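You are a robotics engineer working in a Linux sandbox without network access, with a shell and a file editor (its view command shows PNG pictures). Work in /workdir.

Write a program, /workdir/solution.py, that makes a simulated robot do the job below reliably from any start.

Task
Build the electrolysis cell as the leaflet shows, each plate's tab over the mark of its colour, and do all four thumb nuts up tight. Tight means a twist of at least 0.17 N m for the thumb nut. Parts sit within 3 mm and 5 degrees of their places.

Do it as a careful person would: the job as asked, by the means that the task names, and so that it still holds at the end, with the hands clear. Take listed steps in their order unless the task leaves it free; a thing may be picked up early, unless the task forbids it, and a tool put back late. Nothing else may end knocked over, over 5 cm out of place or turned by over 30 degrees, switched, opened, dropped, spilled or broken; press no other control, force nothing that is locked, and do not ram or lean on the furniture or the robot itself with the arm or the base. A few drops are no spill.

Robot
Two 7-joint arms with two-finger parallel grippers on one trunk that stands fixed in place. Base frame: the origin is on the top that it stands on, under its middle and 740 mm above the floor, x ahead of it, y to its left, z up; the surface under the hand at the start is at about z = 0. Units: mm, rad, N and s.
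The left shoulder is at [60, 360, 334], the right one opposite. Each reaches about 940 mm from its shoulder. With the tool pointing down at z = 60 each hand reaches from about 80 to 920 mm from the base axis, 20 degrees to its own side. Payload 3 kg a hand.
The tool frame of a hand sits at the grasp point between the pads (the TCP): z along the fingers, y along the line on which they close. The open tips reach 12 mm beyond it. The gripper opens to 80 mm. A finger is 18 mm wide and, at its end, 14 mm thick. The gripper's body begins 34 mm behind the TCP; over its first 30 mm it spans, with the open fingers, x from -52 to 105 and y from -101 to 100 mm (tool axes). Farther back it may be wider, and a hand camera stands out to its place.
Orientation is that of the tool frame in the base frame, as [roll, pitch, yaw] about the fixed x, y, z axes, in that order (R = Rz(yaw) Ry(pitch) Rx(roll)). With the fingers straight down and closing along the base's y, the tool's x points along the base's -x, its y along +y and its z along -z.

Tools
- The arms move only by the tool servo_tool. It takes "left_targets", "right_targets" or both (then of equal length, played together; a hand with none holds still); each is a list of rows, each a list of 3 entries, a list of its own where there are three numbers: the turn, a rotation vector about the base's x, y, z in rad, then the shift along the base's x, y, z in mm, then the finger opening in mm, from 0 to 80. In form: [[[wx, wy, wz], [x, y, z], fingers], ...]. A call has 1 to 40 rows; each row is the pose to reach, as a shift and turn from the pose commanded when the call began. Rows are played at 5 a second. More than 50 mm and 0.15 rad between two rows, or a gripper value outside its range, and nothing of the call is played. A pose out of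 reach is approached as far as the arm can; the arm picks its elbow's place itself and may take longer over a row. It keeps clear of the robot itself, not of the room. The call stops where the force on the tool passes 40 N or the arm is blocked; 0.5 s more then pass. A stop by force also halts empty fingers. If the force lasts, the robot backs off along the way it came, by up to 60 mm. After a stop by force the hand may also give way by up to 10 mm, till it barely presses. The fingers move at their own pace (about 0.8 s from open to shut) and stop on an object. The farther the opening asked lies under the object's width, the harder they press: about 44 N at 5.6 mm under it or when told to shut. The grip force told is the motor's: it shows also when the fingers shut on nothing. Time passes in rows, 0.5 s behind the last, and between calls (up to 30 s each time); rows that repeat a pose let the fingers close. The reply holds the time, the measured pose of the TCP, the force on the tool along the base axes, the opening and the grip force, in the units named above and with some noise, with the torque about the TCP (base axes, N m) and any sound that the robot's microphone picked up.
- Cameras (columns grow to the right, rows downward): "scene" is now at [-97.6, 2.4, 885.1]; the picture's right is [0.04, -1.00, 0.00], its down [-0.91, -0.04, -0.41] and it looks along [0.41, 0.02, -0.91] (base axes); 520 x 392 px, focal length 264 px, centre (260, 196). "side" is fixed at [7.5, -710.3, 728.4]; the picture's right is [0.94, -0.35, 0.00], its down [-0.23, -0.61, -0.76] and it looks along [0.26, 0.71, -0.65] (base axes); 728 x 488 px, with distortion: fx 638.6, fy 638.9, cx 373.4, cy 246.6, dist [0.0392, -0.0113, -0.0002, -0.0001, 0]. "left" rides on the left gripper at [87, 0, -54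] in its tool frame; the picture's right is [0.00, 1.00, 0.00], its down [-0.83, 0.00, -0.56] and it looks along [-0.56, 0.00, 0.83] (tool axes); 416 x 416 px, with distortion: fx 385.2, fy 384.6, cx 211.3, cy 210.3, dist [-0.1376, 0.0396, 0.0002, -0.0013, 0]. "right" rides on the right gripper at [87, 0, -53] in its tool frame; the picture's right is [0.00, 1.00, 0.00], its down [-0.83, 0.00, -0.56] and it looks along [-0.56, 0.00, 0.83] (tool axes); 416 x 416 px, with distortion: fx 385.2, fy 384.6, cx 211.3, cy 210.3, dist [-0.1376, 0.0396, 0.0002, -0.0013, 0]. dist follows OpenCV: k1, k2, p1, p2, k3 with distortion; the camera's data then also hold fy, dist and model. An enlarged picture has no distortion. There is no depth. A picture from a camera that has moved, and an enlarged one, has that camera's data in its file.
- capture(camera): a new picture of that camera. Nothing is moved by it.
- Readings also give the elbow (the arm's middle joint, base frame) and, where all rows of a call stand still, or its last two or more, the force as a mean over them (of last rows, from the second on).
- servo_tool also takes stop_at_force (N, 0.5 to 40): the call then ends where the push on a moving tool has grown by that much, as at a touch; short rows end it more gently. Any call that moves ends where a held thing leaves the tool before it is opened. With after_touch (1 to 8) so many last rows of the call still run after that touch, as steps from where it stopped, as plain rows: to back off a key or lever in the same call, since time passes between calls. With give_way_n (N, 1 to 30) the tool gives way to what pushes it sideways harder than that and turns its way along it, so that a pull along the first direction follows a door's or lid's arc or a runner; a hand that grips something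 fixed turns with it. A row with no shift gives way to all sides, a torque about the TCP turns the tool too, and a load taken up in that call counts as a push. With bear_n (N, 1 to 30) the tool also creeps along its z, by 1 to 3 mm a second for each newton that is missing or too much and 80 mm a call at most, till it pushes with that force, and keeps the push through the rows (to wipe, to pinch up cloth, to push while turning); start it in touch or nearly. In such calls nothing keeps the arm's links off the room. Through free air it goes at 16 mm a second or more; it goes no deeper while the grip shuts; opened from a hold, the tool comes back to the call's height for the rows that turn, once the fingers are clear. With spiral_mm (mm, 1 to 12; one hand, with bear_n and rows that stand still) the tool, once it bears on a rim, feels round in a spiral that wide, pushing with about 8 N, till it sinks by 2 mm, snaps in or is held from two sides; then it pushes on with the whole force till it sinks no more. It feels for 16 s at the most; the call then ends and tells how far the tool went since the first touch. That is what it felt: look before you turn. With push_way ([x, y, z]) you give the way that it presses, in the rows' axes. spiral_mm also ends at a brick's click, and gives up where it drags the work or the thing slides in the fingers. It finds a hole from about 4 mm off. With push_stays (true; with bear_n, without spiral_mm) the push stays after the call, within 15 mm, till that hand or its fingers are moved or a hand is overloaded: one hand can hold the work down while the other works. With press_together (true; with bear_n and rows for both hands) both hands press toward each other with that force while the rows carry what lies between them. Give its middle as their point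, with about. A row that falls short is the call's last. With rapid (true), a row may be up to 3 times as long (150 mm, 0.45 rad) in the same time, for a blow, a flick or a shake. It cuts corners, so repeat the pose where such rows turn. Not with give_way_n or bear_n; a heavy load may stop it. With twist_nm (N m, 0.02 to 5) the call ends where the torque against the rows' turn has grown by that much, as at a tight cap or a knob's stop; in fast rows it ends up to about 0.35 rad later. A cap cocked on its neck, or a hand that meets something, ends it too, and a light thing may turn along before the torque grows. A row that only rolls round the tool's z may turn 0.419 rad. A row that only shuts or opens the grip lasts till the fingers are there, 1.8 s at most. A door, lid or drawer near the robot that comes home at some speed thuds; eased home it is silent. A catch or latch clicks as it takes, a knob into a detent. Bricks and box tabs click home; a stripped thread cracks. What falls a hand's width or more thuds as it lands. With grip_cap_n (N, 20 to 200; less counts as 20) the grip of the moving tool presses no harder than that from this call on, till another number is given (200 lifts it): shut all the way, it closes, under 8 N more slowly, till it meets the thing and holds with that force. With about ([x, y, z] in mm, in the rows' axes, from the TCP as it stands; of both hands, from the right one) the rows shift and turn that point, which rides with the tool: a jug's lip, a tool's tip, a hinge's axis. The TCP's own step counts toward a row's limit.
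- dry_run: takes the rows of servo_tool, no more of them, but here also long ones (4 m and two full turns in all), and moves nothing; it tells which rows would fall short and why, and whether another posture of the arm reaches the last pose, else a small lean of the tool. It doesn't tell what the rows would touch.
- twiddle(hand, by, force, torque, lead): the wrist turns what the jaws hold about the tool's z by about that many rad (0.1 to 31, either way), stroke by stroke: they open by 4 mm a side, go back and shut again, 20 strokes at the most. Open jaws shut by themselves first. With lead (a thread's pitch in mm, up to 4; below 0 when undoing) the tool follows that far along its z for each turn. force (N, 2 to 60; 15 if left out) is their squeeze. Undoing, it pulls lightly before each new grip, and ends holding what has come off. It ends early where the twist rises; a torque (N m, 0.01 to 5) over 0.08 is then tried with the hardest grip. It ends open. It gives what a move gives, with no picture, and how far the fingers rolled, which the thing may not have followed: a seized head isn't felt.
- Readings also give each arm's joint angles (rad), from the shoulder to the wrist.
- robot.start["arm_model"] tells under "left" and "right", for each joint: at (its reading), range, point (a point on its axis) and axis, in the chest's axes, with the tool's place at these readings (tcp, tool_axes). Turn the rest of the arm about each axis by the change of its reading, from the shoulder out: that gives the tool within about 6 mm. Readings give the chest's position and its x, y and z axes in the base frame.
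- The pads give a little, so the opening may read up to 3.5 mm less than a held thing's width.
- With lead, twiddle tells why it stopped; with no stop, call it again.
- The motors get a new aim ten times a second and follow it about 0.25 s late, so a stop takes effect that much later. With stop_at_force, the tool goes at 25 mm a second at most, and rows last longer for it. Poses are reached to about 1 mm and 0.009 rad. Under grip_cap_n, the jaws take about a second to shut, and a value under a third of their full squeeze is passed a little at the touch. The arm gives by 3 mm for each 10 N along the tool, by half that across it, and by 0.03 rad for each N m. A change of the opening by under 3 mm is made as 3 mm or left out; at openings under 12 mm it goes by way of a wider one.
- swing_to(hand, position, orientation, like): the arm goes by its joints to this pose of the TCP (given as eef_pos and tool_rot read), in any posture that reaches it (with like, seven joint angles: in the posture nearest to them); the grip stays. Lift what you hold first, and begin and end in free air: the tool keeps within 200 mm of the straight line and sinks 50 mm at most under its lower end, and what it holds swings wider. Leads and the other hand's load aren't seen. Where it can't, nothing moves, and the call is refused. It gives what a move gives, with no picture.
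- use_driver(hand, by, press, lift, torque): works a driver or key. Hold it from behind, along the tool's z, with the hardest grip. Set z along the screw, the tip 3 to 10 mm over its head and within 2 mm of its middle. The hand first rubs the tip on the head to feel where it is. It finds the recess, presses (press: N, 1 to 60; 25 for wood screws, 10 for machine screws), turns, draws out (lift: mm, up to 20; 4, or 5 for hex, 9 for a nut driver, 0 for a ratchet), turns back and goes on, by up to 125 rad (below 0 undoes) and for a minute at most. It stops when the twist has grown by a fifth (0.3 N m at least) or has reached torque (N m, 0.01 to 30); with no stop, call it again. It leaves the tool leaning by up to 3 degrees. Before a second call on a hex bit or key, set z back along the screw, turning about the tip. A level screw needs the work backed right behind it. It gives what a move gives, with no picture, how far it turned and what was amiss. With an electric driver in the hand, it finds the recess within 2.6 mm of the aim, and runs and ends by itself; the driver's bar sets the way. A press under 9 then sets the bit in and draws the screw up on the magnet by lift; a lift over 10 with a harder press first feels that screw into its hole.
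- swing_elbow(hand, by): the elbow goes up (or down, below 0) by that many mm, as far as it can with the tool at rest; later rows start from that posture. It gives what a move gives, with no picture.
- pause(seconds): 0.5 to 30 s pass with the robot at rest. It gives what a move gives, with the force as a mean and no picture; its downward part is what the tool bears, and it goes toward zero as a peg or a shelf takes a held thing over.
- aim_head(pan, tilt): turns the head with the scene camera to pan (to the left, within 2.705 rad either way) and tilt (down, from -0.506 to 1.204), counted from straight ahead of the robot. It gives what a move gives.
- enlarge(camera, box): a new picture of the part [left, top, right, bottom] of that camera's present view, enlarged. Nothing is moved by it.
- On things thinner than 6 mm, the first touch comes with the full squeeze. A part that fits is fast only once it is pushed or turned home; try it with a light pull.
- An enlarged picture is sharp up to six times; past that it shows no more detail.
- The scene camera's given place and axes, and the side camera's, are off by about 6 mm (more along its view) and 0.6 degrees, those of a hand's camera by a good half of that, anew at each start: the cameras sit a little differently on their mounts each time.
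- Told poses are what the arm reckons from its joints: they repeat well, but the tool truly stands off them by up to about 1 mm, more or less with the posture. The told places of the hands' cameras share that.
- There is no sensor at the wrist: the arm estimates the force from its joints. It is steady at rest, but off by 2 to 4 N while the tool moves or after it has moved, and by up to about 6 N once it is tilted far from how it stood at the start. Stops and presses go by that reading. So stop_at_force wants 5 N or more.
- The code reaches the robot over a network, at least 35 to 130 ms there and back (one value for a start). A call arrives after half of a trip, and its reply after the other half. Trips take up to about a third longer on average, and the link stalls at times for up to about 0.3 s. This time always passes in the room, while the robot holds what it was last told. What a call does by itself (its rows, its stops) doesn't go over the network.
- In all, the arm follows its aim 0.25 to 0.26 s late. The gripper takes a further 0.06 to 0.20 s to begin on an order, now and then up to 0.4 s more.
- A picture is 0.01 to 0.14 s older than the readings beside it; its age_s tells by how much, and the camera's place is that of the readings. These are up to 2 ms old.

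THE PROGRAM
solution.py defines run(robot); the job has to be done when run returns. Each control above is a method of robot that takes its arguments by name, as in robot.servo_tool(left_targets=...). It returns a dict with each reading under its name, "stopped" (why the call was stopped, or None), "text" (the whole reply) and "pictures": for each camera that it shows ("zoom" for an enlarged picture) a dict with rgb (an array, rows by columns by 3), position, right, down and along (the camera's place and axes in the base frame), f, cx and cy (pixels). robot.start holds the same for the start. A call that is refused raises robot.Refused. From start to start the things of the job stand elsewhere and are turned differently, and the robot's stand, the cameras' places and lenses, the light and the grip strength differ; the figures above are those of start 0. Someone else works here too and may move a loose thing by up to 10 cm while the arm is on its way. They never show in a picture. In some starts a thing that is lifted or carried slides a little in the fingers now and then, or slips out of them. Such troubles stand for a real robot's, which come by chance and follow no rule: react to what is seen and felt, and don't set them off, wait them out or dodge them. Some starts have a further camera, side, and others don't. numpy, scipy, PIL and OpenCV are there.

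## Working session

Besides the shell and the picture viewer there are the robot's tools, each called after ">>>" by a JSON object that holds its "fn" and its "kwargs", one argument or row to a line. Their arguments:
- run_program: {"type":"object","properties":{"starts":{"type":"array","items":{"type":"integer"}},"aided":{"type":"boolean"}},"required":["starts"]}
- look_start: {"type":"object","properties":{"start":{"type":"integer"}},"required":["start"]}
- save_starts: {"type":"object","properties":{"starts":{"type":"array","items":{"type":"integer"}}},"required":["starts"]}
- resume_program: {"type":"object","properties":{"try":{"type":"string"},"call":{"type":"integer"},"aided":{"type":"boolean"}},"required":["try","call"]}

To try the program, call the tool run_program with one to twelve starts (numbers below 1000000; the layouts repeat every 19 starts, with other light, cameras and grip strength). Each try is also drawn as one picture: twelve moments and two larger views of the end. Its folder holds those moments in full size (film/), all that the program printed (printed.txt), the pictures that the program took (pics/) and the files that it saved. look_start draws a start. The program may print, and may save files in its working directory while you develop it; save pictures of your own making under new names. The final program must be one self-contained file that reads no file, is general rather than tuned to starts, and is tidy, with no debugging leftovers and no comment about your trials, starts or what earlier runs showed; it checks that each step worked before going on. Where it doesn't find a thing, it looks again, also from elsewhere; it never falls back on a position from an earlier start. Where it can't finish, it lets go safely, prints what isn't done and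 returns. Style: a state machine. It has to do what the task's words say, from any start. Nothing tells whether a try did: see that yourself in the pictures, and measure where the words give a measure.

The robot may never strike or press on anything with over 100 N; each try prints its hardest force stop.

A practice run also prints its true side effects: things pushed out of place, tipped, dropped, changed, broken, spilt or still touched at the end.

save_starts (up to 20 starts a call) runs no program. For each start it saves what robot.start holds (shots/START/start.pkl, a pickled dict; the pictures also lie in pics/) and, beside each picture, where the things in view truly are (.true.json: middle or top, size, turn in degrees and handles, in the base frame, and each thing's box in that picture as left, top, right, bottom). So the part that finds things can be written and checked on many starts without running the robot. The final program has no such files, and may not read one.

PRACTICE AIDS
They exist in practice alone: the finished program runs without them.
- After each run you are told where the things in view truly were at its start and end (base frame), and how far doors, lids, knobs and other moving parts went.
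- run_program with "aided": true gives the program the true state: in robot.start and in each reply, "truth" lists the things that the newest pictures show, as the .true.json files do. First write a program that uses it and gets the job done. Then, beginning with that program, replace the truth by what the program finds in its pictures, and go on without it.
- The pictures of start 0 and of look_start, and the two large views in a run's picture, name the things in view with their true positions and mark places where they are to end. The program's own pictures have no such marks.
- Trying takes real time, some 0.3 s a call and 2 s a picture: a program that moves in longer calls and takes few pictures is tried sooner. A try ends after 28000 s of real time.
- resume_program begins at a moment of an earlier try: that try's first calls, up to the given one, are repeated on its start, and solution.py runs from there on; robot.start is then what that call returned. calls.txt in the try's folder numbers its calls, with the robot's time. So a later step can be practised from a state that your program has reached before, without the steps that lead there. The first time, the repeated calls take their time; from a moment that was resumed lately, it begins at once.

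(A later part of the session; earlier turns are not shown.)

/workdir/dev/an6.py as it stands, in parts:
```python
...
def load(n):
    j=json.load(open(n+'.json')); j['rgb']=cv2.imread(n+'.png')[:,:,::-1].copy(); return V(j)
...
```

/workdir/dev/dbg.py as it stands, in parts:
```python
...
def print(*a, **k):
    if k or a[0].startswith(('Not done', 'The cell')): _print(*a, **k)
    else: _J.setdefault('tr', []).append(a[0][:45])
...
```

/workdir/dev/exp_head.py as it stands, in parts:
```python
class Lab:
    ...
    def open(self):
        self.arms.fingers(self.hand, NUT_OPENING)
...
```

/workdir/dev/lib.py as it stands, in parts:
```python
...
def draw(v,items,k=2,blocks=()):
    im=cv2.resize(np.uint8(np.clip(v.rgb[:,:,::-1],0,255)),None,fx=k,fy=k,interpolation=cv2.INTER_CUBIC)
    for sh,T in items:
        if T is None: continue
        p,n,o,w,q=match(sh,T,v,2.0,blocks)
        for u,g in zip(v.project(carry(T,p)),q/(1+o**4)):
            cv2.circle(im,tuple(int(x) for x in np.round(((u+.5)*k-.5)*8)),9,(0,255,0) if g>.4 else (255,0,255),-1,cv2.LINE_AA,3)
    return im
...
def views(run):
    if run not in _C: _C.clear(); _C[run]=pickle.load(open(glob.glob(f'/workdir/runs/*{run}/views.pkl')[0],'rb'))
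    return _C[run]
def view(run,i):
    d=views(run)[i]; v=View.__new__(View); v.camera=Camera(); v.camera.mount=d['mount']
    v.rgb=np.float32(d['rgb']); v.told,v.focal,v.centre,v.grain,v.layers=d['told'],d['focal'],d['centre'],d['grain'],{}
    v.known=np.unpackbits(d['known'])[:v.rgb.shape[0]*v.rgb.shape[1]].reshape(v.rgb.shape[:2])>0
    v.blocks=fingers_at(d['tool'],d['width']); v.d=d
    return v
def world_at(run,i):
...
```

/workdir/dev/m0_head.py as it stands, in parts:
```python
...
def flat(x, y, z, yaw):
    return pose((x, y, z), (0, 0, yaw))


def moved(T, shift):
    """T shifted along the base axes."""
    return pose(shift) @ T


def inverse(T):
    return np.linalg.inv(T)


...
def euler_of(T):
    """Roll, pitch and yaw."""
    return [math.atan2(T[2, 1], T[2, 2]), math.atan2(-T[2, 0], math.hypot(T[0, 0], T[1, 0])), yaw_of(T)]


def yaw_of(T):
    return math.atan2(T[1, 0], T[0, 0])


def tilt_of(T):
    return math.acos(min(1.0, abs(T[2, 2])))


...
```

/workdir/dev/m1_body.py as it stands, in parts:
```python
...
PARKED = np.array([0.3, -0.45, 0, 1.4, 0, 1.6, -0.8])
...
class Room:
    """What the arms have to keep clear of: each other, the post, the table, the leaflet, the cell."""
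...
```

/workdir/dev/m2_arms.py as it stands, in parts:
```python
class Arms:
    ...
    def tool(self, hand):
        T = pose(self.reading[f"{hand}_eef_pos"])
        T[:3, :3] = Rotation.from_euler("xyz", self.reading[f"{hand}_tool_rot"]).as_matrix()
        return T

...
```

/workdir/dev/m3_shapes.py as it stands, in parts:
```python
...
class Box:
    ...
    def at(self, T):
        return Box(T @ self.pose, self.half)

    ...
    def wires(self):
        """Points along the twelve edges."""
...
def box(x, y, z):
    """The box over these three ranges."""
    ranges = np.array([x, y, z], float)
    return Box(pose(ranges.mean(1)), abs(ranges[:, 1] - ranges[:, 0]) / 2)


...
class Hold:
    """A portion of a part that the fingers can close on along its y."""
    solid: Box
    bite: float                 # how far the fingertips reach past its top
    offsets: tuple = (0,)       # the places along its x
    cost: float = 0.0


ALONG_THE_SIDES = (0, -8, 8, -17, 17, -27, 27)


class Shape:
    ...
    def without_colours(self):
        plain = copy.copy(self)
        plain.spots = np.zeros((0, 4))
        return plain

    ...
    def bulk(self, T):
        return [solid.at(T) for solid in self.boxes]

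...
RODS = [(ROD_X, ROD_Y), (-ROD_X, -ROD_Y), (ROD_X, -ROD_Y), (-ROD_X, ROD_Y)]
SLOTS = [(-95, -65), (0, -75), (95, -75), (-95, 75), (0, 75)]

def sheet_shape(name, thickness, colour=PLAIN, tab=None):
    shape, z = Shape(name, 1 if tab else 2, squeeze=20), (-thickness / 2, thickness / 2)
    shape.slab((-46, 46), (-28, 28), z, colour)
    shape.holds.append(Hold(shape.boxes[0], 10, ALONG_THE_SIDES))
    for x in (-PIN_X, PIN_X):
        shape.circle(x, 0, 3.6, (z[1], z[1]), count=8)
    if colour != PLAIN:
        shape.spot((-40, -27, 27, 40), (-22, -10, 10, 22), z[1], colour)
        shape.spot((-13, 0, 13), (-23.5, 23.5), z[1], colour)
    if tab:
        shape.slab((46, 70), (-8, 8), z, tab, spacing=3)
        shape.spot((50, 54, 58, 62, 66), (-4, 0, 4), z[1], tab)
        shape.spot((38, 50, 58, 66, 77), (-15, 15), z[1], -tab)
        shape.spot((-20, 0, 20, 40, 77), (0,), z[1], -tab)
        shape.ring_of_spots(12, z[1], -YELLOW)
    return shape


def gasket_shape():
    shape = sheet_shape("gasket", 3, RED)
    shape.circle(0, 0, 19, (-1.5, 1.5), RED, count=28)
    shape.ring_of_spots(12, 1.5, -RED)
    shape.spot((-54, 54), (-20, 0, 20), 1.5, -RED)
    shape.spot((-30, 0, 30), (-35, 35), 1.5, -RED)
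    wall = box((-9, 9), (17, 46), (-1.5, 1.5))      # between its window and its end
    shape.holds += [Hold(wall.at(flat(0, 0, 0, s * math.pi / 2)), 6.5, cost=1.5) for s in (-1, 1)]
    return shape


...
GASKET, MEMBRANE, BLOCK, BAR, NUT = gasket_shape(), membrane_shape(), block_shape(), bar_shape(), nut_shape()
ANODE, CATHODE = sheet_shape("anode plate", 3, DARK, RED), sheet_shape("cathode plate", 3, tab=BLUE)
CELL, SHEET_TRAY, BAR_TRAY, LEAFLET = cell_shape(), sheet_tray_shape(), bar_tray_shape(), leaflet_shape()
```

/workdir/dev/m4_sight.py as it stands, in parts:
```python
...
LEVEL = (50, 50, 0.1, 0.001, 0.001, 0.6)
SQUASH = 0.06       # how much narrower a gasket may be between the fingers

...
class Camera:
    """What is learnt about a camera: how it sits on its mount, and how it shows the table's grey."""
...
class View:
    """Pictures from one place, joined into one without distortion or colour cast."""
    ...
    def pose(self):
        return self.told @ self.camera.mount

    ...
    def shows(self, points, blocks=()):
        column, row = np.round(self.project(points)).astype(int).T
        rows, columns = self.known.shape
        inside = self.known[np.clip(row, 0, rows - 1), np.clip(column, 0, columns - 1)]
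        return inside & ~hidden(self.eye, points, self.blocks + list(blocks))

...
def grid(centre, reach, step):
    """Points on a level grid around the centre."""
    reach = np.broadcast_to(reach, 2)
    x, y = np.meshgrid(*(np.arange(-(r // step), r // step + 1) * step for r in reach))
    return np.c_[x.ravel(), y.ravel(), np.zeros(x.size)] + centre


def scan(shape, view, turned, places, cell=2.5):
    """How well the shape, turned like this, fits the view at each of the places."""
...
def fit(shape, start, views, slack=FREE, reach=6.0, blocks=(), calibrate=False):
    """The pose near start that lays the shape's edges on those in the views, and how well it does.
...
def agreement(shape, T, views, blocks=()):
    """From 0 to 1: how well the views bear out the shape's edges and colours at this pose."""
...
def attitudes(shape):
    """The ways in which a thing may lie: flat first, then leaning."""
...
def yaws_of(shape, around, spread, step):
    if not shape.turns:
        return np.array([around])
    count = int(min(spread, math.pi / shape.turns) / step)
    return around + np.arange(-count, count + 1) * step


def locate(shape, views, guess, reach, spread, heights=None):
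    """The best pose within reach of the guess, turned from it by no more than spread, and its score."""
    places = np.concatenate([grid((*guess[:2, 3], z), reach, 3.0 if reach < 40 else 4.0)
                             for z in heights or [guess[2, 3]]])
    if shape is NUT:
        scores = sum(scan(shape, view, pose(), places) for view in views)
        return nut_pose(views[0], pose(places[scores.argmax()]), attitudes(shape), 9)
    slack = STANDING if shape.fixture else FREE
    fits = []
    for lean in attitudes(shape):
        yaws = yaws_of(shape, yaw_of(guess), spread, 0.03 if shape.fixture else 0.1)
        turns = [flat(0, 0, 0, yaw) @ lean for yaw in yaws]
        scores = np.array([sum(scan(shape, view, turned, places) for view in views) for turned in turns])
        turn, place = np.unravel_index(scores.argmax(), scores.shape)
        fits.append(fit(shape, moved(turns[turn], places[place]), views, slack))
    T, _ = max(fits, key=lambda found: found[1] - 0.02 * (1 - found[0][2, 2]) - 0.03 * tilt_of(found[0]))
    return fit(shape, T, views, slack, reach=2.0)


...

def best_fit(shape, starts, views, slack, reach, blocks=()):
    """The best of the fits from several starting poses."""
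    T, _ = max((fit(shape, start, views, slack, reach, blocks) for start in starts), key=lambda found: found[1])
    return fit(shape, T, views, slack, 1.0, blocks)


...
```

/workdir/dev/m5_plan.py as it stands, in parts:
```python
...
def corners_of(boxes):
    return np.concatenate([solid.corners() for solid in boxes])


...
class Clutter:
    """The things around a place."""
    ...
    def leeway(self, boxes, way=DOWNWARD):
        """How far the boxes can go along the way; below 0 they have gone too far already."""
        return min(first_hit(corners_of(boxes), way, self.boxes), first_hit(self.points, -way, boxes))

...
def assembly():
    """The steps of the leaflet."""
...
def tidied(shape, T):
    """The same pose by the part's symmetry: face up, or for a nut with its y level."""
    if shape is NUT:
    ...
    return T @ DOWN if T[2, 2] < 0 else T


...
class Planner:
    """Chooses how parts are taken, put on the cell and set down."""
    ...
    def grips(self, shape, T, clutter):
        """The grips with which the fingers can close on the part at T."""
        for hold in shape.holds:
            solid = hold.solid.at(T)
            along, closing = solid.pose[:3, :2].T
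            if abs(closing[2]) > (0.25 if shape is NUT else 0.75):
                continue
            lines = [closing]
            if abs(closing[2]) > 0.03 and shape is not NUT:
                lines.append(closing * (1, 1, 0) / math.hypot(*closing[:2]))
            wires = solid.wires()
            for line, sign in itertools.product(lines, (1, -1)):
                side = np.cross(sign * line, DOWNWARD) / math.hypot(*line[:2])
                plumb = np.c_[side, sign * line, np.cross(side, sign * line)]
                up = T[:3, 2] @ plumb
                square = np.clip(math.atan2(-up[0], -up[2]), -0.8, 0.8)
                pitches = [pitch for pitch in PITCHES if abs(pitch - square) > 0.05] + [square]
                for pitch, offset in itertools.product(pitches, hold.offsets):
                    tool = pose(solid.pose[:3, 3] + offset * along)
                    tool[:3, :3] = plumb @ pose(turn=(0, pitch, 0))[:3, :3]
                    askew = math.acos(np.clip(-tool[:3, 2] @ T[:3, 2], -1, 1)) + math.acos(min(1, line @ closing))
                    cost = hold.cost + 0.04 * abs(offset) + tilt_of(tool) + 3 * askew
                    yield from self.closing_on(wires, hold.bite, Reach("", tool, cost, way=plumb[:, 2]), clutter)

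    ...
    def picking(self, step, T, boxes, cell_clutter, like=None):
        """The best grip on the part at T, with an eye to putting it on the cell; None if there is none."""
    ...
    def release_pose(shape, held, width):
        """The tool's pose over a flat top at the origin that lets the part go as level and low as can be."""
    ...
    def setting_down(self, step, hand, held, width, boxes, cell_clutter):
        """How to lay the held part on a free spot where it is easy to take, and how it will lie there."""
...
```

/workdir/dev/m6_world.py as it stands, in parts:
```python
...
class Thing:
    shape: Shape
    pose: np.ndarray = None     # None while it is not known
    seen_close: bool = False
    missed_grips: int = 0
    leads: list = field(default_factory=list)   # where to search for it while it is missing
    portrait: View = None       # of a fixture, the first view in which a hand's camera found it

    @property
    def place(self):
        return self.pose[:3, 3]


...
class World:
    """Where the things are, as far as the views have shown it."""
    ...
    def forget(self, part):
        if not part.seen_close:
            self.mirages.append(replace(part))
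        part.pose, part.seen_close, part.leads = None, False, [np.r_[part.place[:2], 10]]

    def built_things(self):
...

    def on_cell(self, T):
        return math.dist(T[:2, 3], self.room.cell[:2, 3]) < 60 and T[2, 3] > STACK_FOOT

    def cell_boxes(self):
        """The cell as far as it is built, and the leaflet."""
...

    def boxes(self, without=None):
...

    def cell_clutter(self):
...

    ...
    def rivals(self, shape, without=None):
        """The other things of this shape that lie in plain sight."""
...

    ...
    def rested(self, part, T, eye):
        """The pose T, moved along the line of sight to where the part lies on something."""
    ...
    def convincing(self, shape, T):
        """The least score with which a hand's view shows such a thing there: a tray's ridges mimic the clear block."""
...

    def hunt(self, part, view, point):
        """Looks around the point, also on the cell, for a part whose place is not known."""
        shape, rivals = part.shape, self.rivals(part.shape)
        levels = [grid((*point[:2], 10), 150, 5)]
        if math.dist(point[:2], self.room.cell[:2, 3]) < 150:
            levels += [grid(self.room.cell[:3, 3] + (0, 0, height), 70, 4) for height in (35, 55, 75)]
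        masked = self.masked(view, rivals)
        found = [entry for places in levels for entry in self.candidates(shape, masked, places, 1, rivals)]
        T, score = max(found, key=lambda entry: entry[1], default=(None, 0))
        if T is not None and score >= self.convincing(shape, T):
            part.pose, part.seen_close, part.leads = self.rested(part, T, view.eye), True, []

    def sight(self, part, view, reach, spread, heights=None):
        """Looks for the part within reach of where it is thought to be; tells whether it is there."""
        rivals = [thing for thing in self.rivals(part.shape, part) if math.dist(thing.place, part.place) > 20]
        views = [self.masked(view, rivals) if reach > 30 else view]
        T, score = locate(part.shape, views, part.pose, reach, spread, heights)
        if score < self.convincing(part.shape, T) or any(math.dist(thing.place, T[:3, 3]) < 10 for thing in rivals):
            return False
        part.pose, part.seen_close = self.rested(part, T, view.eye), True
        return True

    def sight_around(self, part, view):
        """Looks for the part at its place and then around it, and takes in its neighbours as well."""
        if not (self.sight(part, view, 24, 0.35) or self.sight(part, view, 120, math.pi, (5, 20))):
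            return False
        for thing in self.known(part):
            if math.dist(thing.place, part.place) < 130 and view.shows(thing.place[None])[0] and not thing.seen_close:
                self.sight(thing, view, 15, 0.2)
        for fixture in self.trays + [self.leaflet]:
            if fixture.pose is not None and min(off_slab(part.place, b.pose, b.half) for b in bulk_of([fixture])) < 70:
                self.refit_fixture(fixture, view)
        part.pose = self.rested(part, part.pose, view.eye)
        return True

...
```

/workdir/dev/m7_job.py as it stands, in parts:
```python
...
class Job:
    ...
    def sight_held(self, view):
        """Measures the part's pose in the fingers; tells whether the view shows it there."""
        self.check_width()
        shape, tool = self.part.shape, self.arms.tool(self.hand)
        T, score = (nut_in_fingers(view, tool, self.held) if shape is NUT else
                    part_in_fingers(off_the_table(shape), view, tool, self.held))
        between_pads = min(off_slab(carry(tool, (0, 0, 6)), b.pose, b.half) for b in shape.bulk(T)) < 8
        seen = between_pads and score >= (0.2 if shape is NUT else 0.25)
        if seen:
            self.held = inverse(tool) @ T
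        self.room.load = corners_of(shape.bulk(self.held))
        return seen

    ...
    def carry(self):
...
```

View /workdir/v/a.png

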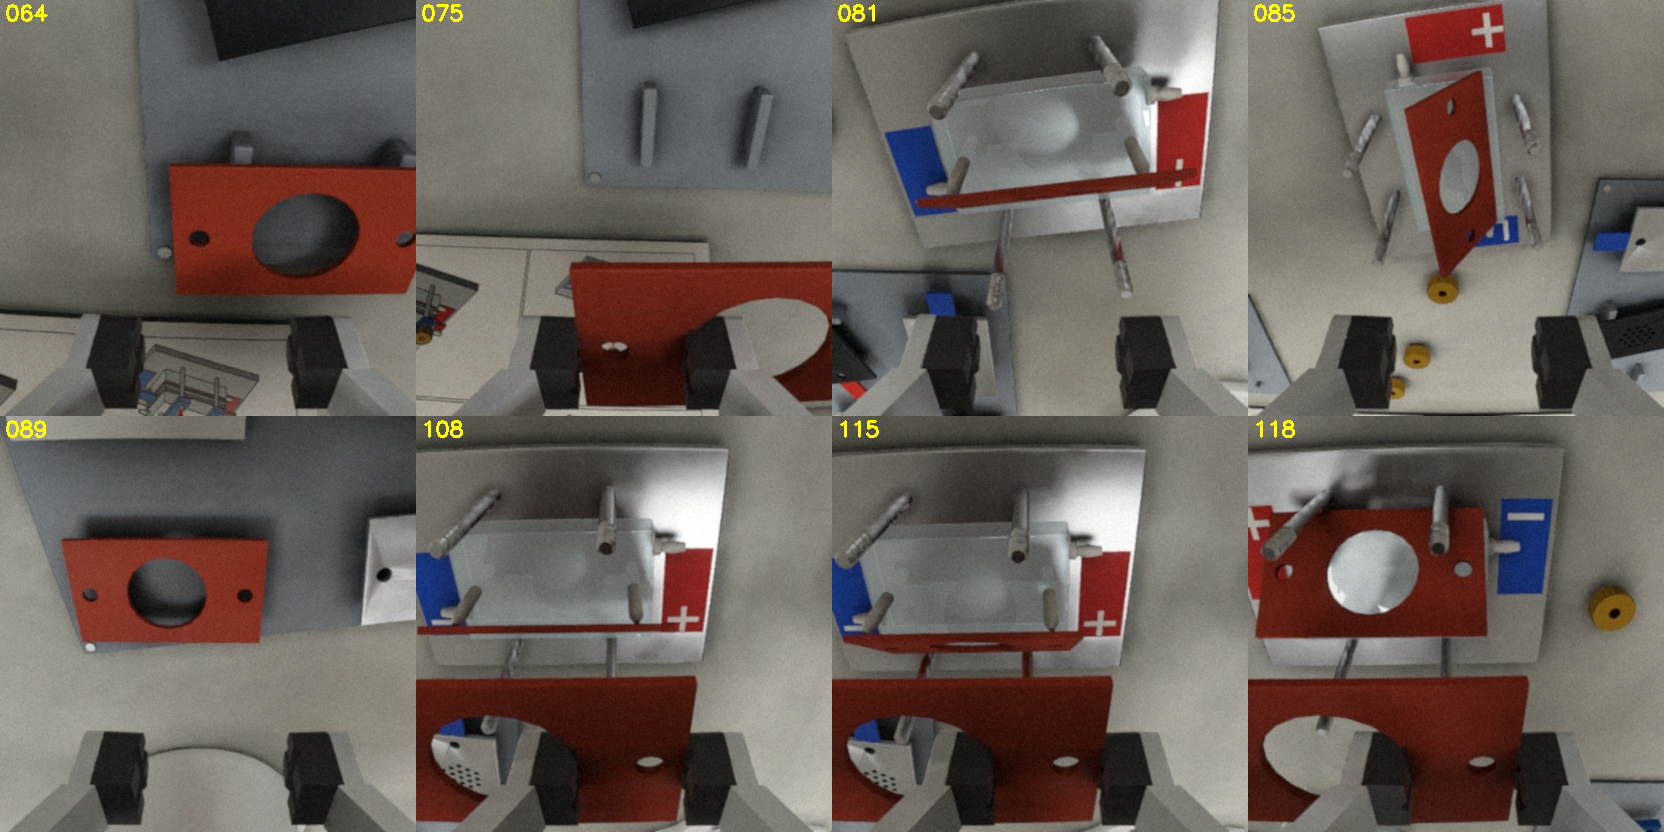

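```bash
cd /workdir; cp -r dev dev_bak10; python3 - <<'E'
def sub(p,a,b):
    s=open(p).read(); assert s.count(a)==1,(p,a,s.count(a)); open(p,'w').write(s.replace(a,b))
p='dev/m3_shapes.py'
sub(p,'''    cost: float = 0.0


ALONG''','''    cost: float = 0.0
    steepest: float = math.pi   # the lean of the part up to which it is of use


ALONG''')
sub(p,'''    shape.holds.append(Hold(shape.boxes[0], 10, ALONG_THE_SIDES))
''','''    faces = box((-46, 46), z, (-28, 28)).at(pose(turn=(math.pi / 2, 0, 0)))
    shape.holds += [Hold(shape.boxes[0], 10, ALONG_THE_SIDES), Hold(faces, 14, ALONG_THE_SIDES, cost=2.0)]
''')
sub(p,'''6.5, cost=1.5) for s''','''6.5, cost=1.5, steepest=0.75) for s''')
sub(p,'''CELL, SHEET_TRAY, BAR_TRAY, LEAFLET =''','''SHEETS = (GASKET, ANODE, MEMBRANE, CATHODE)
CELL, SHEET_TRAY, BAR_TRAY, LEAFLET =''')
p='dev/m5_plan.py'
sub(p,'''            if abs(closing[2]) > (0.25 if shape is NUT else 0.75):''','''            if abs(closing[2]) > (0.25 if shape is NUT else 0.75) or tilt_of(T) > hold.steepest:''')
p='dev/m4_sight.py'
sub(p,'''    fits = []
    for lean in attitudes(shape):
''','''    fits, own = [], inverse(flat(*guess[:3, 3], yaw_of(guess))) @ guess
    for lean in attitudes(shape) + [own] * (shape in SHEETS and tilt_of(guess) > PROPPED):
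''')
sub(p,'''SQUASH = 0.06 ''','''PROPPED = 0.55      # a sheet that leans more than this is propped up by something tall
SQUASH = 0.06 ''')
sub(p,'''def best_fit(''','''def propped_sheet(shape, view, places):
    """The pose and score of the likeliest sheet that stands steeply at one of the places, not edge-on to the view."""
    def shows_face(T):
        sight = view.eye - places.mean(0)
        return abs(T[:3, 2] @ sight) > 0.25 * np.linalg.norm(sight)

    leans = [pose(turn=(s * lean, 0, 0)) for s in (-1, 1) for lean in (0.75, 1.0, 1.25, 1.5)]
    leans += [pose(turn=(0, s * lean, 0)) for s in (-1, 1) for lean in (0.6, 0.9)]
    turns = [flat(0, 0, 0, yaw) @ lean for yaw in yaws_of(shape, 0.0, math.pi, 0.2) for lean in leans]
    guesses = []
    for turned in filter(shows_face, turns):
        scores = scan(shape, view, turned, places, 3.5)
        guesses.append((scores.max(), moved(turned, places[scores.argmax()])))
    fits = [fit(shape, guess, [view]) for _, guess in sorted(guesses, key=lambda entry: -entry[0])[:12]]
    fits = [fit(shape, T, [view], reach=2.0) for T, _ in fits]
    return max((found for found in fits if shows_face(found[0])), key=lambda found: found[1], default=(None, 0))


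def best_fit(''')
E
cat > dev/t86.py <<'E'
from lib import *
import json, time
from PIL import Image
def pic(n, run='057_start86', cam='right'):
    d=json.load(open(f'/workdir/runs/{run}/pics/{n}_{cam}.json')); d['rgb']=np.array(Image.open(f'/workdir/runs/{run}/pics/{n}_{cam}.png').convert('RGB')); return d
cam=Camera()
View(cam,[pic('000')])
vs=[View(cam,[pic(n)]) for n in ('036','040','043','047')]
T,_=locate(CELL,vs,flat(200,37,0,math.radians(8)),24,0.12)
for r in (8,3): T,sc=fit(CELL,flat(*T[:2,3],0,yaw_of(T)),vs,LEVEL,r,calibrate=True)
cell=flat(*T[:2,3],0,yaw_of(T))
def V(n): return View(cam,[pic(n)])
def show(T):
    L=inverse(cell)@T; return 'at %s rpy %s'%(np.round(L[:3,3],1),np.round(np.degrees(euler_of(L))))
if __name__=='__main__':
    print(T[:3,3],math.degrees(yaw_of(T)),sc)
    ims=[]
    for n in ('081','085','108','115','118','125','135','141'):
        v=V(n); t=time.time()
        places=np.concatenate([grid(cell[:3,3]+(0,0,h),70,5) for h in (30,45,60,75)])
        T,s=propped_sheet(GASKET,v,places)
        print(n,round(s,2),show(T) if T is not None else None,round(time.time()-t,1))
        ims.append(draw(v,[(GASKET,T)],1))
    cv2.imwrite('/workdir/v/a.png',np.vstack([np.hstack(ims[:4]),np.hstack(ims[4:])]))
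E
cd dev; python3 t86.py
```

```text
[200.47  37.26   0.  ] 7.710752400983149 0.686514077938754
081 0.23 at [-40.8   8.3  12.2] rpy [  1. -34. -25.] 0.6
085 0.75 at [-2.6  6.1 52.6] rpy [-57.  -0.   0.] 0.6
108 0.23 at [-26.8  76.9  27. ] rpy [-77.  13.  12.] 0.6
115 0.25 at [-0.1 23.4 47.8] rpy [103.  10.   7.] 0.6
118 0.71 at [-2.7 16.4 44.1] rpy [-48.  -0.  -0.] 0.6
125 0.7 at [-2.6 16.6 43.9] rpy [-48.   1.  -0.] 0.6
135 0.27 at [-7.6  8.6 73.4] rpy [-83.  -6.  -4.] 0.6
141 0.54 at [-8.4 16.5 47.4] rpy [-46.   0.  -1.] 0.6
```

View /workdir/v/a.png

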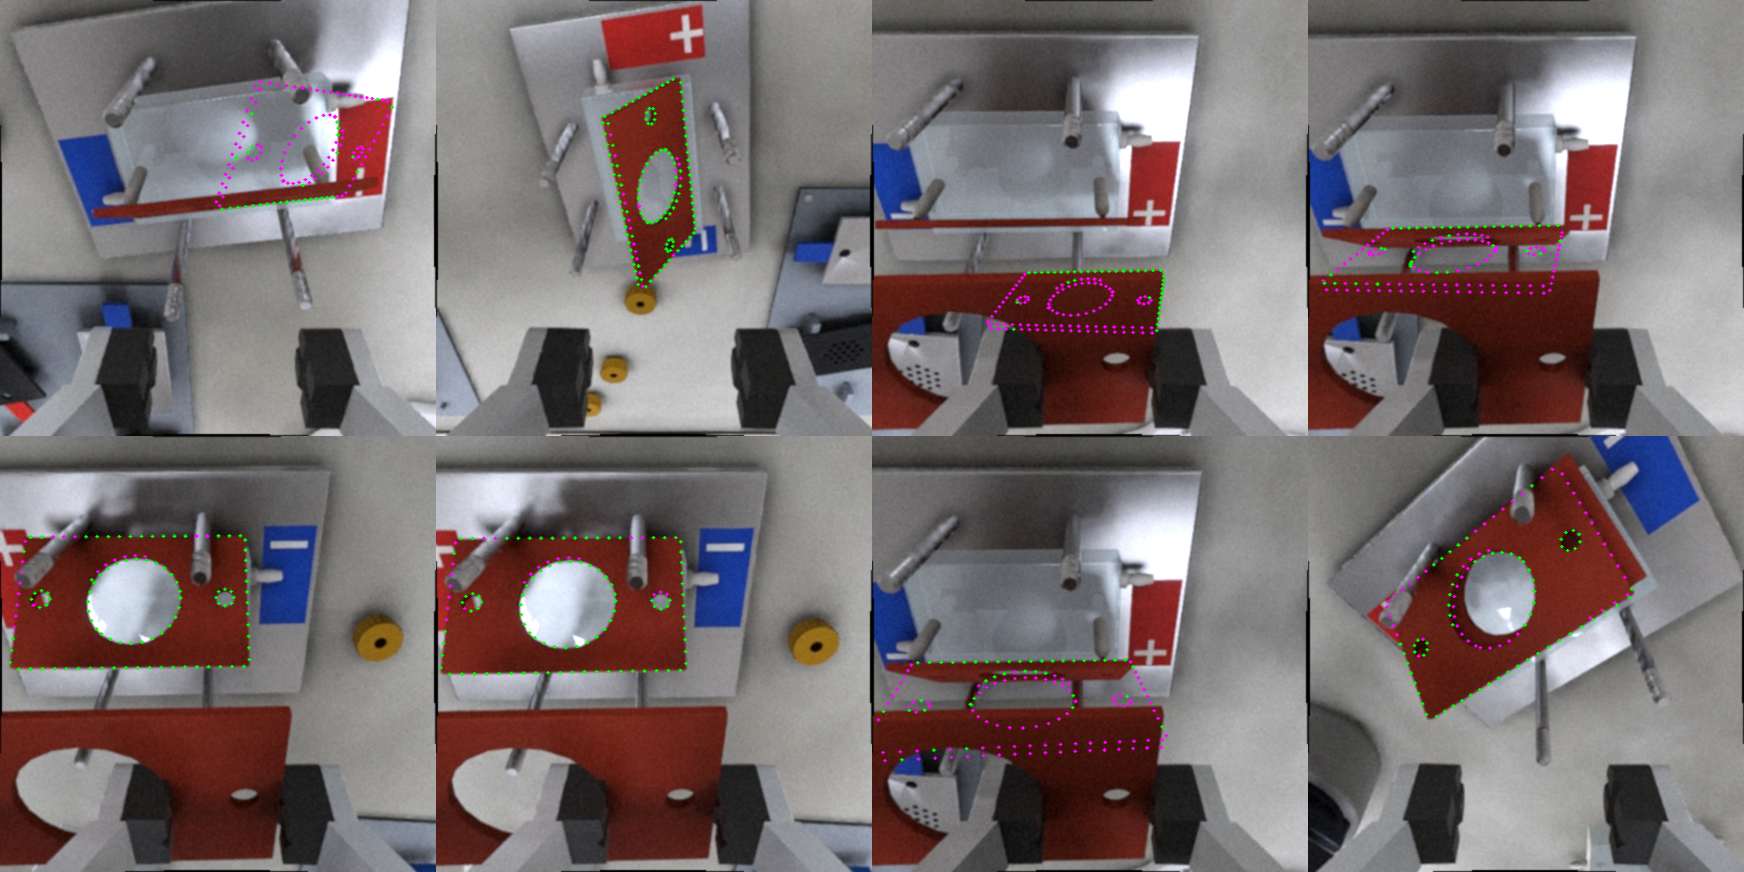

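```bash
cd /workdir/dev; cat > t86b.py <<'E'
from t86 import *
places=np.concatenate([grid(cell[:3,3]+(0,0,h),70,5) for h in (30,45,60,75)])
A,_=propped_sheet(GASKET,V('085'),places); B,_=propped_sheet(GASKET,V('118'),places)
for nm,T,ns in (('A',A,('081','108','115')),('B',B,('081','115','135'))):
    for n in ns:
        v=V(n)
        for sh in (GASKET,GASKET.without_colours()):
            F,s=fit(sh,T,[v],(2,2,4,0.06,0.03,0.06),4.0)
            print(nm,n,round(s,2),show(F),'| start',round(agreement(sh,T,[v]),2))
        F,s=locate(GASKET,[v],T,24,0.35); print('   locate',round(s,2),show(F))
room=Room(); room.cell=cell; room.leaflet=flat(540,0,0,0)
W=World(room); W.leaflet.pose=room.leaflet
pl=Planner(room,lambda h:PARKED)
step=assembly()[0]
for nm,T in (('A',A),('B',B),('C',cell@pose((0,34,40),(math.pi/2-0.2,0,0))),('D',cell@pose((0,50,38),(-1.2,0,0))),('E',cell@pose((0,20,55),(1.0,0,0)))):
    T=tidied(GASKET,T); t=time.time()
    r=pl.picking(step,T,W.cell_boxes(),W.cell_clutter())
    print(nm,show(T),'->',None if r is None else (r.hand,round(r.cost,1),round(r.width,1),r.opening,r.on_floor,show(r.tool),np.round(r.way,2),np.round((inverse(T)@r.tool)[:3,3],1)),round(time.time()-t,1))
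    if r:
        held=inverse(r.tool)@T; rel=pl.release_pose(GASKET,held,r.width); P=rel@held
        print('   release tool tilt',round(tilt_of(rel),2),'part tilt',round(tilt_of(P),2),'lowest',corners_of(GASKET.bulk(P))[:,2].min().round(1),P[:3,3])
        o,l=pl.setting_down(step,r.hand,held,r.width,W.cell_boxes(),W.cell_clutter()); print('   set down',o.tool[:3,3],l[:3,3])
E
python3 t86b.py; ls ../runs/*/views.pkl | wc -l; ls ../runs/*/views.pkl | tail -30 | tr '\n' ' '
```

```text
A 081 0.26 at [-4.9  7.6 53.8] rpy [-57.  -1.  -2.] | start 0.09
A 081 0.42 at [-4.9  7.6 53.8] rpy [-57.  -1.  -2.] | start 0.13
   locate 0.2 at [-10.  -20.6  60.4] rpy [-10.   5.   3.]
A 108 0.21 at [-3.2  7.4 52.9] rpy [-56.  -1.  -0.] | start 0.02
A 108 0.5 at [-3.2  7.4 52.9] rpy [-56.  -1.  -0.] | start 0.04
   locate 0.24 at [-30.2  -5.2  46.1] rpy [-24.  -8.  -6.]
A 115 0.34 at [-2.7  6.6 53.4] rpy [-55.  -0.  -0.] | start 0.06
A 115 0.53 at [-2.7  6.6 53.4] rpy [-55.  -0.  -0.] | start 0.1
   locate 0.22 at [-1.4 27.8 46.3] rpy [-26.  -4.  -3.]
B 081 0.2 at [-2.7 14.5 42.3] rpy [-58.  -0.  -0.] | start 0.16
B 081 0.54 at [-2.7 14.5 42.3] rpy [-58.  -0.  -0.] | start 0.28
   locate 0.18 at [-23.7  -5.7  42.7] rpy [-20.  -7.  -4.]
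B 115 0.5 at [-2.3 18.2 42.9] rpy [-48.  -0.  -0.] | start 0.24
B 115 0.62 at [-2.3 18.2 42.9] rpy [-48.  -0.  -0.] | start 0.26
   locate 0.51 at [-2.4 18.9 42.1] rpy [-48.  -0.  -0.]
B 135 0.52 at [-2.2 18.6 42.9] rpy [-48.   0.   0.] | start 0.17
B 135 0.62 at [-2.2 18.6 42.9] rpy [-48.   0.   0.] | start 0.19
   locate 0.52 at [-2.3 19.2 42.1] rpy [-48.  -0.  -0.]
A at [-2.6  6.1 52.6] rpy [-57.  -0.   0.] -> ('left', np.float64(16.9), np.float64(3.0), np.float64(13.000000000000021), np.False_, 'at [-2.2 -8.3 74.4] rpy [-147.    1.    1.]', array([-0.08,  0.55, -0.83]), array([  0.5, -26.1,   0. ])) 1.2
   release tool tilt 0.6 part tilt 0.97 lowest -0.0 [ 0.    0.   24.67]
   set down [375.43 -45.43  46.24] [365.  -35.    1.5]
B at [-2.7 16.4 44.1] rpy [-48.  -0.  -0.] -> ('left', np.float64(18.5), np.float64(3.0), np.float64(13.000000000000021), np.False_, 'at [-1.9 -7.3 70.6] rpy [-138.    2.    1.]', array([-0.09,  0.66, -0.74]), array([  1. , -35.6,   0. ])) 1.9
   release tool tilt 0.75 part tilt 0.82 lowest 0.0 [ 0.    0.   22.74]
   set down [381.91 -52.38  48.77] [365.  -35.    1.5]
C at [ 0. 34. 40.] rpy [79. -0. -0.] -> ('right', np.float64(16.6), np.float64(3.0), np.float64(13.000000000000007), False, 'at [-0.  39.2 65.5] rpy [169.  -0.   0.]', array([ 0.03, -0.2 , -0.98]), array([-0., 26.,  0.])) 1.3
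   release tool tilt 0.6 part tilt 0.97 lowest -0.0 [ 0.    0.   23.96]
   set down [379.68 -35.    45.42] [365.  -35.    1.5]
D at [ 0. 50. 38.] rpy [-69.  -0.  -0.] -> ('left', np.float64(18.2), np.float64(3.0), np.float64(13.000000000000014), False, 'at [45.  40.5 62.5] rpy [ 155.  -32. -166.]', array([-0.05,  0.36, -0.93]), array([ 45. , -26.3,  -0. ])) 1.1
   release tool tilt 0.9 part tilt 0.67 lowest 0.1 [ 0.    0.   31.83]
   set down [387.28 -71.88  61.1 ] [365.  -35.    1.5]
E at [ 0. 20. 55.] rpy [57. -0. -0.] -> ('right', np.float64(16.9), np.float64(3.0), np.float64(13.000000000000021), np.False_, 'at [ 0.  34.  76.9] rpy [147.  -0.   0.]', array([ 0.07, -0.54, -0.84]), array([ 0., 26., -0.])) 1.5
   release tool tilt 0.6 part tilt 0.97 lowest -0.0 [ 0.    0.   23.96]
   set down [379.68 -35.    45.42] [365.  -35.    1.5]
92
../runs/035_start78/views.pkl ../runs/035_start79/views.pkl ../runs/035_start80/views.pkl ../runs/035_start81/views.pkl ../runs/035_start82/views.pkl ../runs/035_start83/views.pkl ../runs/035_start84/views.pkl ../runs/035_start85/views.pkl ../runs/035_start86/views.pkl ../runs/035_start87/views.pkl ../runs/040_start80/views.pkl ../runs/041_start85/views.pkl ../runs/042_start68/views.pkl ../runs/043_start78/views.pkl ../runs/044_start113/views.pkl ../runs/044_start77/views.pkl ../runs/044_start81/views.pkl ../runs/044_start88/views.pkl ../runs/044_start89/views.pkl ../runs/044_start90/views.pkl ../runs/044_start91/views.pkl ../runs/044_start92/views.pkl ../runs/044_start93/views.pkl ../runs/044_start95/views.pkl ../runs/044_start98/views.pkl ../runs/044_start99/views.pkl ../runs/045_start95/views.pkl ../runs/046_start95/views.pkl ../runs/047_start113/views.pkl ../runs/048_start89/views.pkl 
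```

```bash
cd /workdir; python3 - <<'E'
def sub(p,a,b):
    s=open(p).read(); assert s.count(a)==1,(p,a,s.count(a)); open(p,'w').write(s.replace(a,b))
p='dev/m4_sight.py'
sub(p,'''    fits, own = [], inverse(flat(*guess[:3, 3], yaw_of(guess))) @ guess
    for lean in attitudes(shape) + [own] * (shape in SHEETS and tilt_of(guess) > PROPPED):
''','''    fits = []
    for lean in attitudes(shape):
''')
sub(p,'''PROPPED = 0.55      # a sheet that leans more than this is propped up by something tall
''','')
p='dev/m3_shapes.py'
sub(p,'''cost=1.5, steepest=0.75) for''','''cost=1.5, steepest=PROPPED) for''')
sub(p,'''SLOTS = [''','''PROPPED = 0.73      # a sheet that leans more than this is taken by its faces
SLOTS = [''')
p='dev/m6_world.py'
sub(p,'''    portrait: View = None       # of a fixture, the first view in which a hand's camera found it
''','''    portrait: View = None       # a view in which a hand's camera found it
''')
sub(p,'''        part.pose, part.seen_close, part.leads = None, False, [np.r_[part.place[:2], 10]]
''','''        looks = 3 if part.shape in SHEETS and self.by_cell(part.place) else 1      # there it may stand on edge
        part.pose, part.seen_close, part.leads = None, False, [np.r_[part.place[:2], 10]] * looks
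''')
sub(p,'''    def on_cell(self, T):''','''    def by_cell(self, point):
        return math.dist(point[:2], self.room.cell[:2, 3]) < 150

    def on_cell(self, T):''')
sub(p,'''        if math.dist(point[:2], self.room.cell[:2, 3]) < 150:
''','''        if self.by_cell(point):
''')
sub(p,'''        if T is not None and score >= self.convincing(shape, T):
            part.pose, part.seen_close, part.leads = self.rested(part, T, view.eye), True, []
''','''        if T is not None and score >= self.convincing(shape, T):
            self.take_in(part, T, view)
        elif shape in SHEETS:
            found = [propped_sheet(shape, masked, np.maximum(places, (-np.inf, -np.inf, 22))) for places in levels]
            T, score = max(found, key=lambda entry: entry[1])
            if score >= 0.5:
                self.take_in(part, T, view)

    def take_in(self, part, T, view):
        part.pose, part.seen_close, part.leads, part.portrait = self.rested(part, T, view.eye), True, [], view
''')
sub(p,'''        part.pose, part.seen_close = self.rested(part, T, view.eye), True
        return True
''','''        self.take_in(part, T, view)
        return True

    @staticmethod
    def sight_propped(part, view):
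        """The same for a sheet that stands steeply, which the view may show edge-on: its portrait helps out."""
        if part.shape not in SHEETS or part.portrait is None or tilt_of(part.pose) < PROPPED:
            return False
        outline = part.shape.without_colours()
        starts = [part.pose @ pose((0, 0, z)) for z in (-3, 0, 3)]
        T, _ = best_fit(outline, starts, [view, part.portrait], (3, 3, 4, 0.1, 0.05, 0.05), 4)
        seen = agreement(outline, T, [view]) > 0.3
        part.pose = T if seen else part.pose
        return seen
''')
sub(p,'''        if not (self.sight(part, view, 24, 0.35) or''','''        if self.sight_propped(part, view):
            return True
        if not (self.sight(part, view, 24, 0.35) or''')
p='dev/m7_job.py'
sub(p,'''        seen = between_pads and score >= (0.2 if shape is NUT else 0.25)
''','''        edge_on = shape in SHEETS and abs(self.held[1, 2]) > 0.9
        seen = between_pads and not edge_on and score >= (0.2 if shape is NUT else 0.25)
''')
E
cd dev; cat > t86c.py <<'E'
from t86 import *
room=Room(); room.cell=cell; room.leaflet=flat(540,0,0,0)
for first,others in (('085',('081','108','115')),('118',('115','135','081','089')),('125',('135',)),('081',()),('141',('144','148'))):
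    W=World(room); W.leaflet.pose=room.leaflet; part=W.loose[0]; t=time.time()
    W.hunt(part,V(first),np.r_[cell[:2,3],10]); print(first,None if part.pose is None else show(part.pose),round(time.time()-t,1))
    T0=part.pose
    for n in others:
        part.pose=T0; v=V(n); ok=W.sight_propped(part,v); print('   ',n,ok,show(part.pose),round(agreement(GASKET.without_colours(),part.pose,[v]),2))
E
python3 t86c.py
cat > tfalse.py <<'E'
from lib import *
import random,sys,time
random.seed(int(sys.argv[1])); out=[]; t0=time.time()
runs=[p.split('/')[-2] for p in glob.glob('/workdir/runs/0[34]*/views.pkl')]; random.shuffle(runs)
for run in runs:
    vs=views(run); idx=[i for i,d in enumerate(vs) if len(d['built'])<6 and d['cell'] is not None and i>10]
    random.shuffle(idx); n=0
    for i in idx:
        try: d,room,W,part,step=world_at(run,i); v=view(run,i)
        except Exception as e: continue
        c=room.cell[:3,3]
        if not v.shows(np.array([c+(0,0,40)]))[0] or step.shape not in SHEETS or math.dist(v.eye,c)<140: continue
        shape=step.shape
        masked=W.masked(v,W.rivals(shape))
        levels=[grid((*c[:2],22),150,5)]+[grid(c+(0,0,h),70,4) for h in (35,55,75)]
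        T,s=max((propped_sheet(shape,masked,p) for p in levels),key=lambda e:e[1])
        if T is not None: print(run,i,shape.name,len(d['built']),round(s,2),'tilt',round(tilt_of(T),2),np.round(carry(inverse(room.cell),T[:3,3])),'w',round(d['width']),flush=True)
        n+=1
        if n>=3: break
    if time.time()-t0>200: break
E
(OMP_NUM_THREADS=1 python3 tfalse.py 1 > /tmp/f1.txt 2>&1 & OMP_NUM_THREADS=1 python3 tfalse.py 2 > /tmp/f2.txt 2>&1; wait); cat /tmp/f1.txt /tmp/f2.txt | wc -l; cat /tmp/f1.txt /tmp/f2.txt | sed 's/ plate//; s/ frame//' | sort -k5 -n -r | head -30
```

```text
085 at [-5.3  6.5 57.5] rpy [-57.  -0.   0.] 1.0
    081 True at [-3.9  6.4 55.3] rpy [-58.   0.   0.] 0.46
    108 True at [-3.2  6.3 53.9] rpy [-57.  -0.  -0.] 0.46
    115 True at [-3.2  6.3 53.9] rpy [-56.   0.   0.] 0.53
118 at [-2.  17.8 47. ] rpy [-48.  -0.  -0.] 1.0
    115 True at [-2.6 16.8 44.7] rpy [-48.  -0.  -0.] 0.57
    135 True at [-2.6 16.9 45. ] rpy [-48.  -0.  -0.] 0.55
    081 False at [-2.  17.8 47. ] rpy [-48.  -0.  -0.] 0.09
    089 False at [-2.  17.8 47. ] rpy [-48.  -0.  -0.] 0.0
125 at [-1.9 18.2 47.1] rpy [-48.   0.  -0.] 1.2
    135 True at [-2.5 17.1 44.7] rpy [-48.   0.   0.] 0.57
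081 None 3.7
141 at [-8.1 16.7 48.3] rpy [-46.   0.  -1.] 3.3
    144 True at [-8.4 16.4 47.5] rpy [-47.   0.  -1.] 0.52
    148 True at [-8.  17.2 49.2] rpy [-48.  -1.   0.] 0.36
159
034_start74 33 cathode 3 0.68 tilt 0.98 [-38. -99.  32.] w 64
033_start65 14 gasket 0 0.68 tilt 0.0 [ 0. -0. 68.] w 55
033_start65 14 gasket 0 0.68 tilt 0.0 [ 0. -0. 68.] w 55
032_start50 38 cathode 3 0.67 tilt 0.01 [-0.  0. 68.] w 56
044_start91 14 gasket 0 0.65 tilt 0.04 [-3.  0. 67.] w 52
044_start90 33 cathode 3 0.64 tilt 1.29 [ 34. -46.  51.] w 64
035_start85 33 cathode 3 0.64 tilt 0.01 [-0. -0. 69.] w 56
033_start61 39 cathode 3 0.63 tilt 0.85 [ 112. -148.  -78.] w 64
046_start95 30 gasket 4 0.6 tilt 0.04 [-0.  1. 68.] w 26
035_start76 33 cathode 3 0.6 tilt 1.28 [ 46. -49.  49.] w 64
034_start72 26 membrane 2 0.6 tilt 0.04 [ 0.  0. 70.] w 55
032_start45 25 anode 1 0.6 tilt 0.0 [-0.  0. 68.] w 55
031_start48 71 cathode 3 0.59 tilt 1.49 [ 42.  63. -53.] w 23
034_start94 51 cathode 3 0.58 tilt 1.11 [-16.  48.  33.] w 55
032_start45 40 cathode 3 0.58 tilt 1.23 [ 37. -34.  79.] w 64
044_start77 33 cathode 3 0.57 tilt 1.26 [ 31. -67. -18.] w 64
044_start77 33 cathode 3 0.57 tilt 1.26 [ 31. -67. -18.] w 64
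034_start70 14 gasket 0 0.57 tilt 0.05 [-3. -0. 66.] w 52
033_start65 39 gasket 4 0.57 tilt 0.04 [ 3. -0. 66.] w 52
044_start99 34 cathode 3 0.56 tilt 1.25 [-37.  47.  57.] w 55
035_start83 15 gasket 0 0.53 tilt 0.16 [-93.  13.  -6.] w 64
044_start99 35 cathode 3 0.52 tilt 0.9 [-53.  16.  77.] w 55
035_start85 39 gasket 4 0.51 tilt 0.13 [-1.  0. 65.] w 52
035_start83 20 anode 1 0.51 tilt 0.01 [-0. -0. 69.] w 56
033_start67 14 gasket 0 0.51 tilt 1.57 [-1.  3. 68.] w 26
044_start95 31 cathode 3 0.5 tilt 1.25 [-30. -73. -23.] w 55
034_start72 38 gasket 4 0.5 tilt 1.54 [  1. -10.  62.] w 26
046_start95 31 gasket 4 0.49 tilt 0.96 [ 1.  4. 61.] w 26
035_start87 34 cathode 3 0.49 tilt 0.67 [-213.   15.  -49.] w 64
044_start113 21 anode 1 0.48 tilt 0.96 [-1.  8.  2.] w 55
```

```bash
cd /workdir/dev; cat > tf2.py <<'E'
from lib import *
ims=[]
for run,i in (('034_start74',33),('044_start90',33),('035_start76',33),('034_start94',51),('032_start45',40),('044_start99',34),('044_start99',35),('044_start113',21)):
    d,room,W,part,step=world_at(run,i); v=view(run,i); c=room.cell[:3,3]; shape=step.shape
    masked=W.masked(v,W.rivals(shape))
    levels=[grid((*c[:2],22),150,5)]+[grid(c+(0,0,h),70,4) for h in (35,55,75)]
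    T,s=max((propped_sheet(shape,masked,p) for p in levels),key=lambda e:e[1])
    print(run,i,round(s,2),'shown',masked.shows(carry(T,shape.boxes[0].wires())).mean().round(2),'leeway',round(Clutter(W.cell_boxes(),T[:3,3]).leeway(shape.bulk(T)),1))
    ims.append(draw(masked,[(shape,T)],1))
cv2.imwrite('/workdir/v/a.png',np.vstack([np.hstack(ims[:4]),np.hstack(ims[4:])]))
E
python3 tf2.py
```

```text
034_start74 33 0.68 shown 0.64 leeway 5.9
044_start90 33 0.64 shown 0.91 leeway -24.3
035_start76 33 0.6 shown 0.75 leeway -15.9
034_start94 51 0.58 shown 0.77 leeway -40.6
032_start45 40 0.58 shown 0.75 leeway -29.9
044_start99 34 0.56 shown 0.84 leeway -15.1
044_start99 35 0.52 shown 0.55 leeway -37.9
044_start113 21 0.48 shown 1.0 leeway -113.2
```

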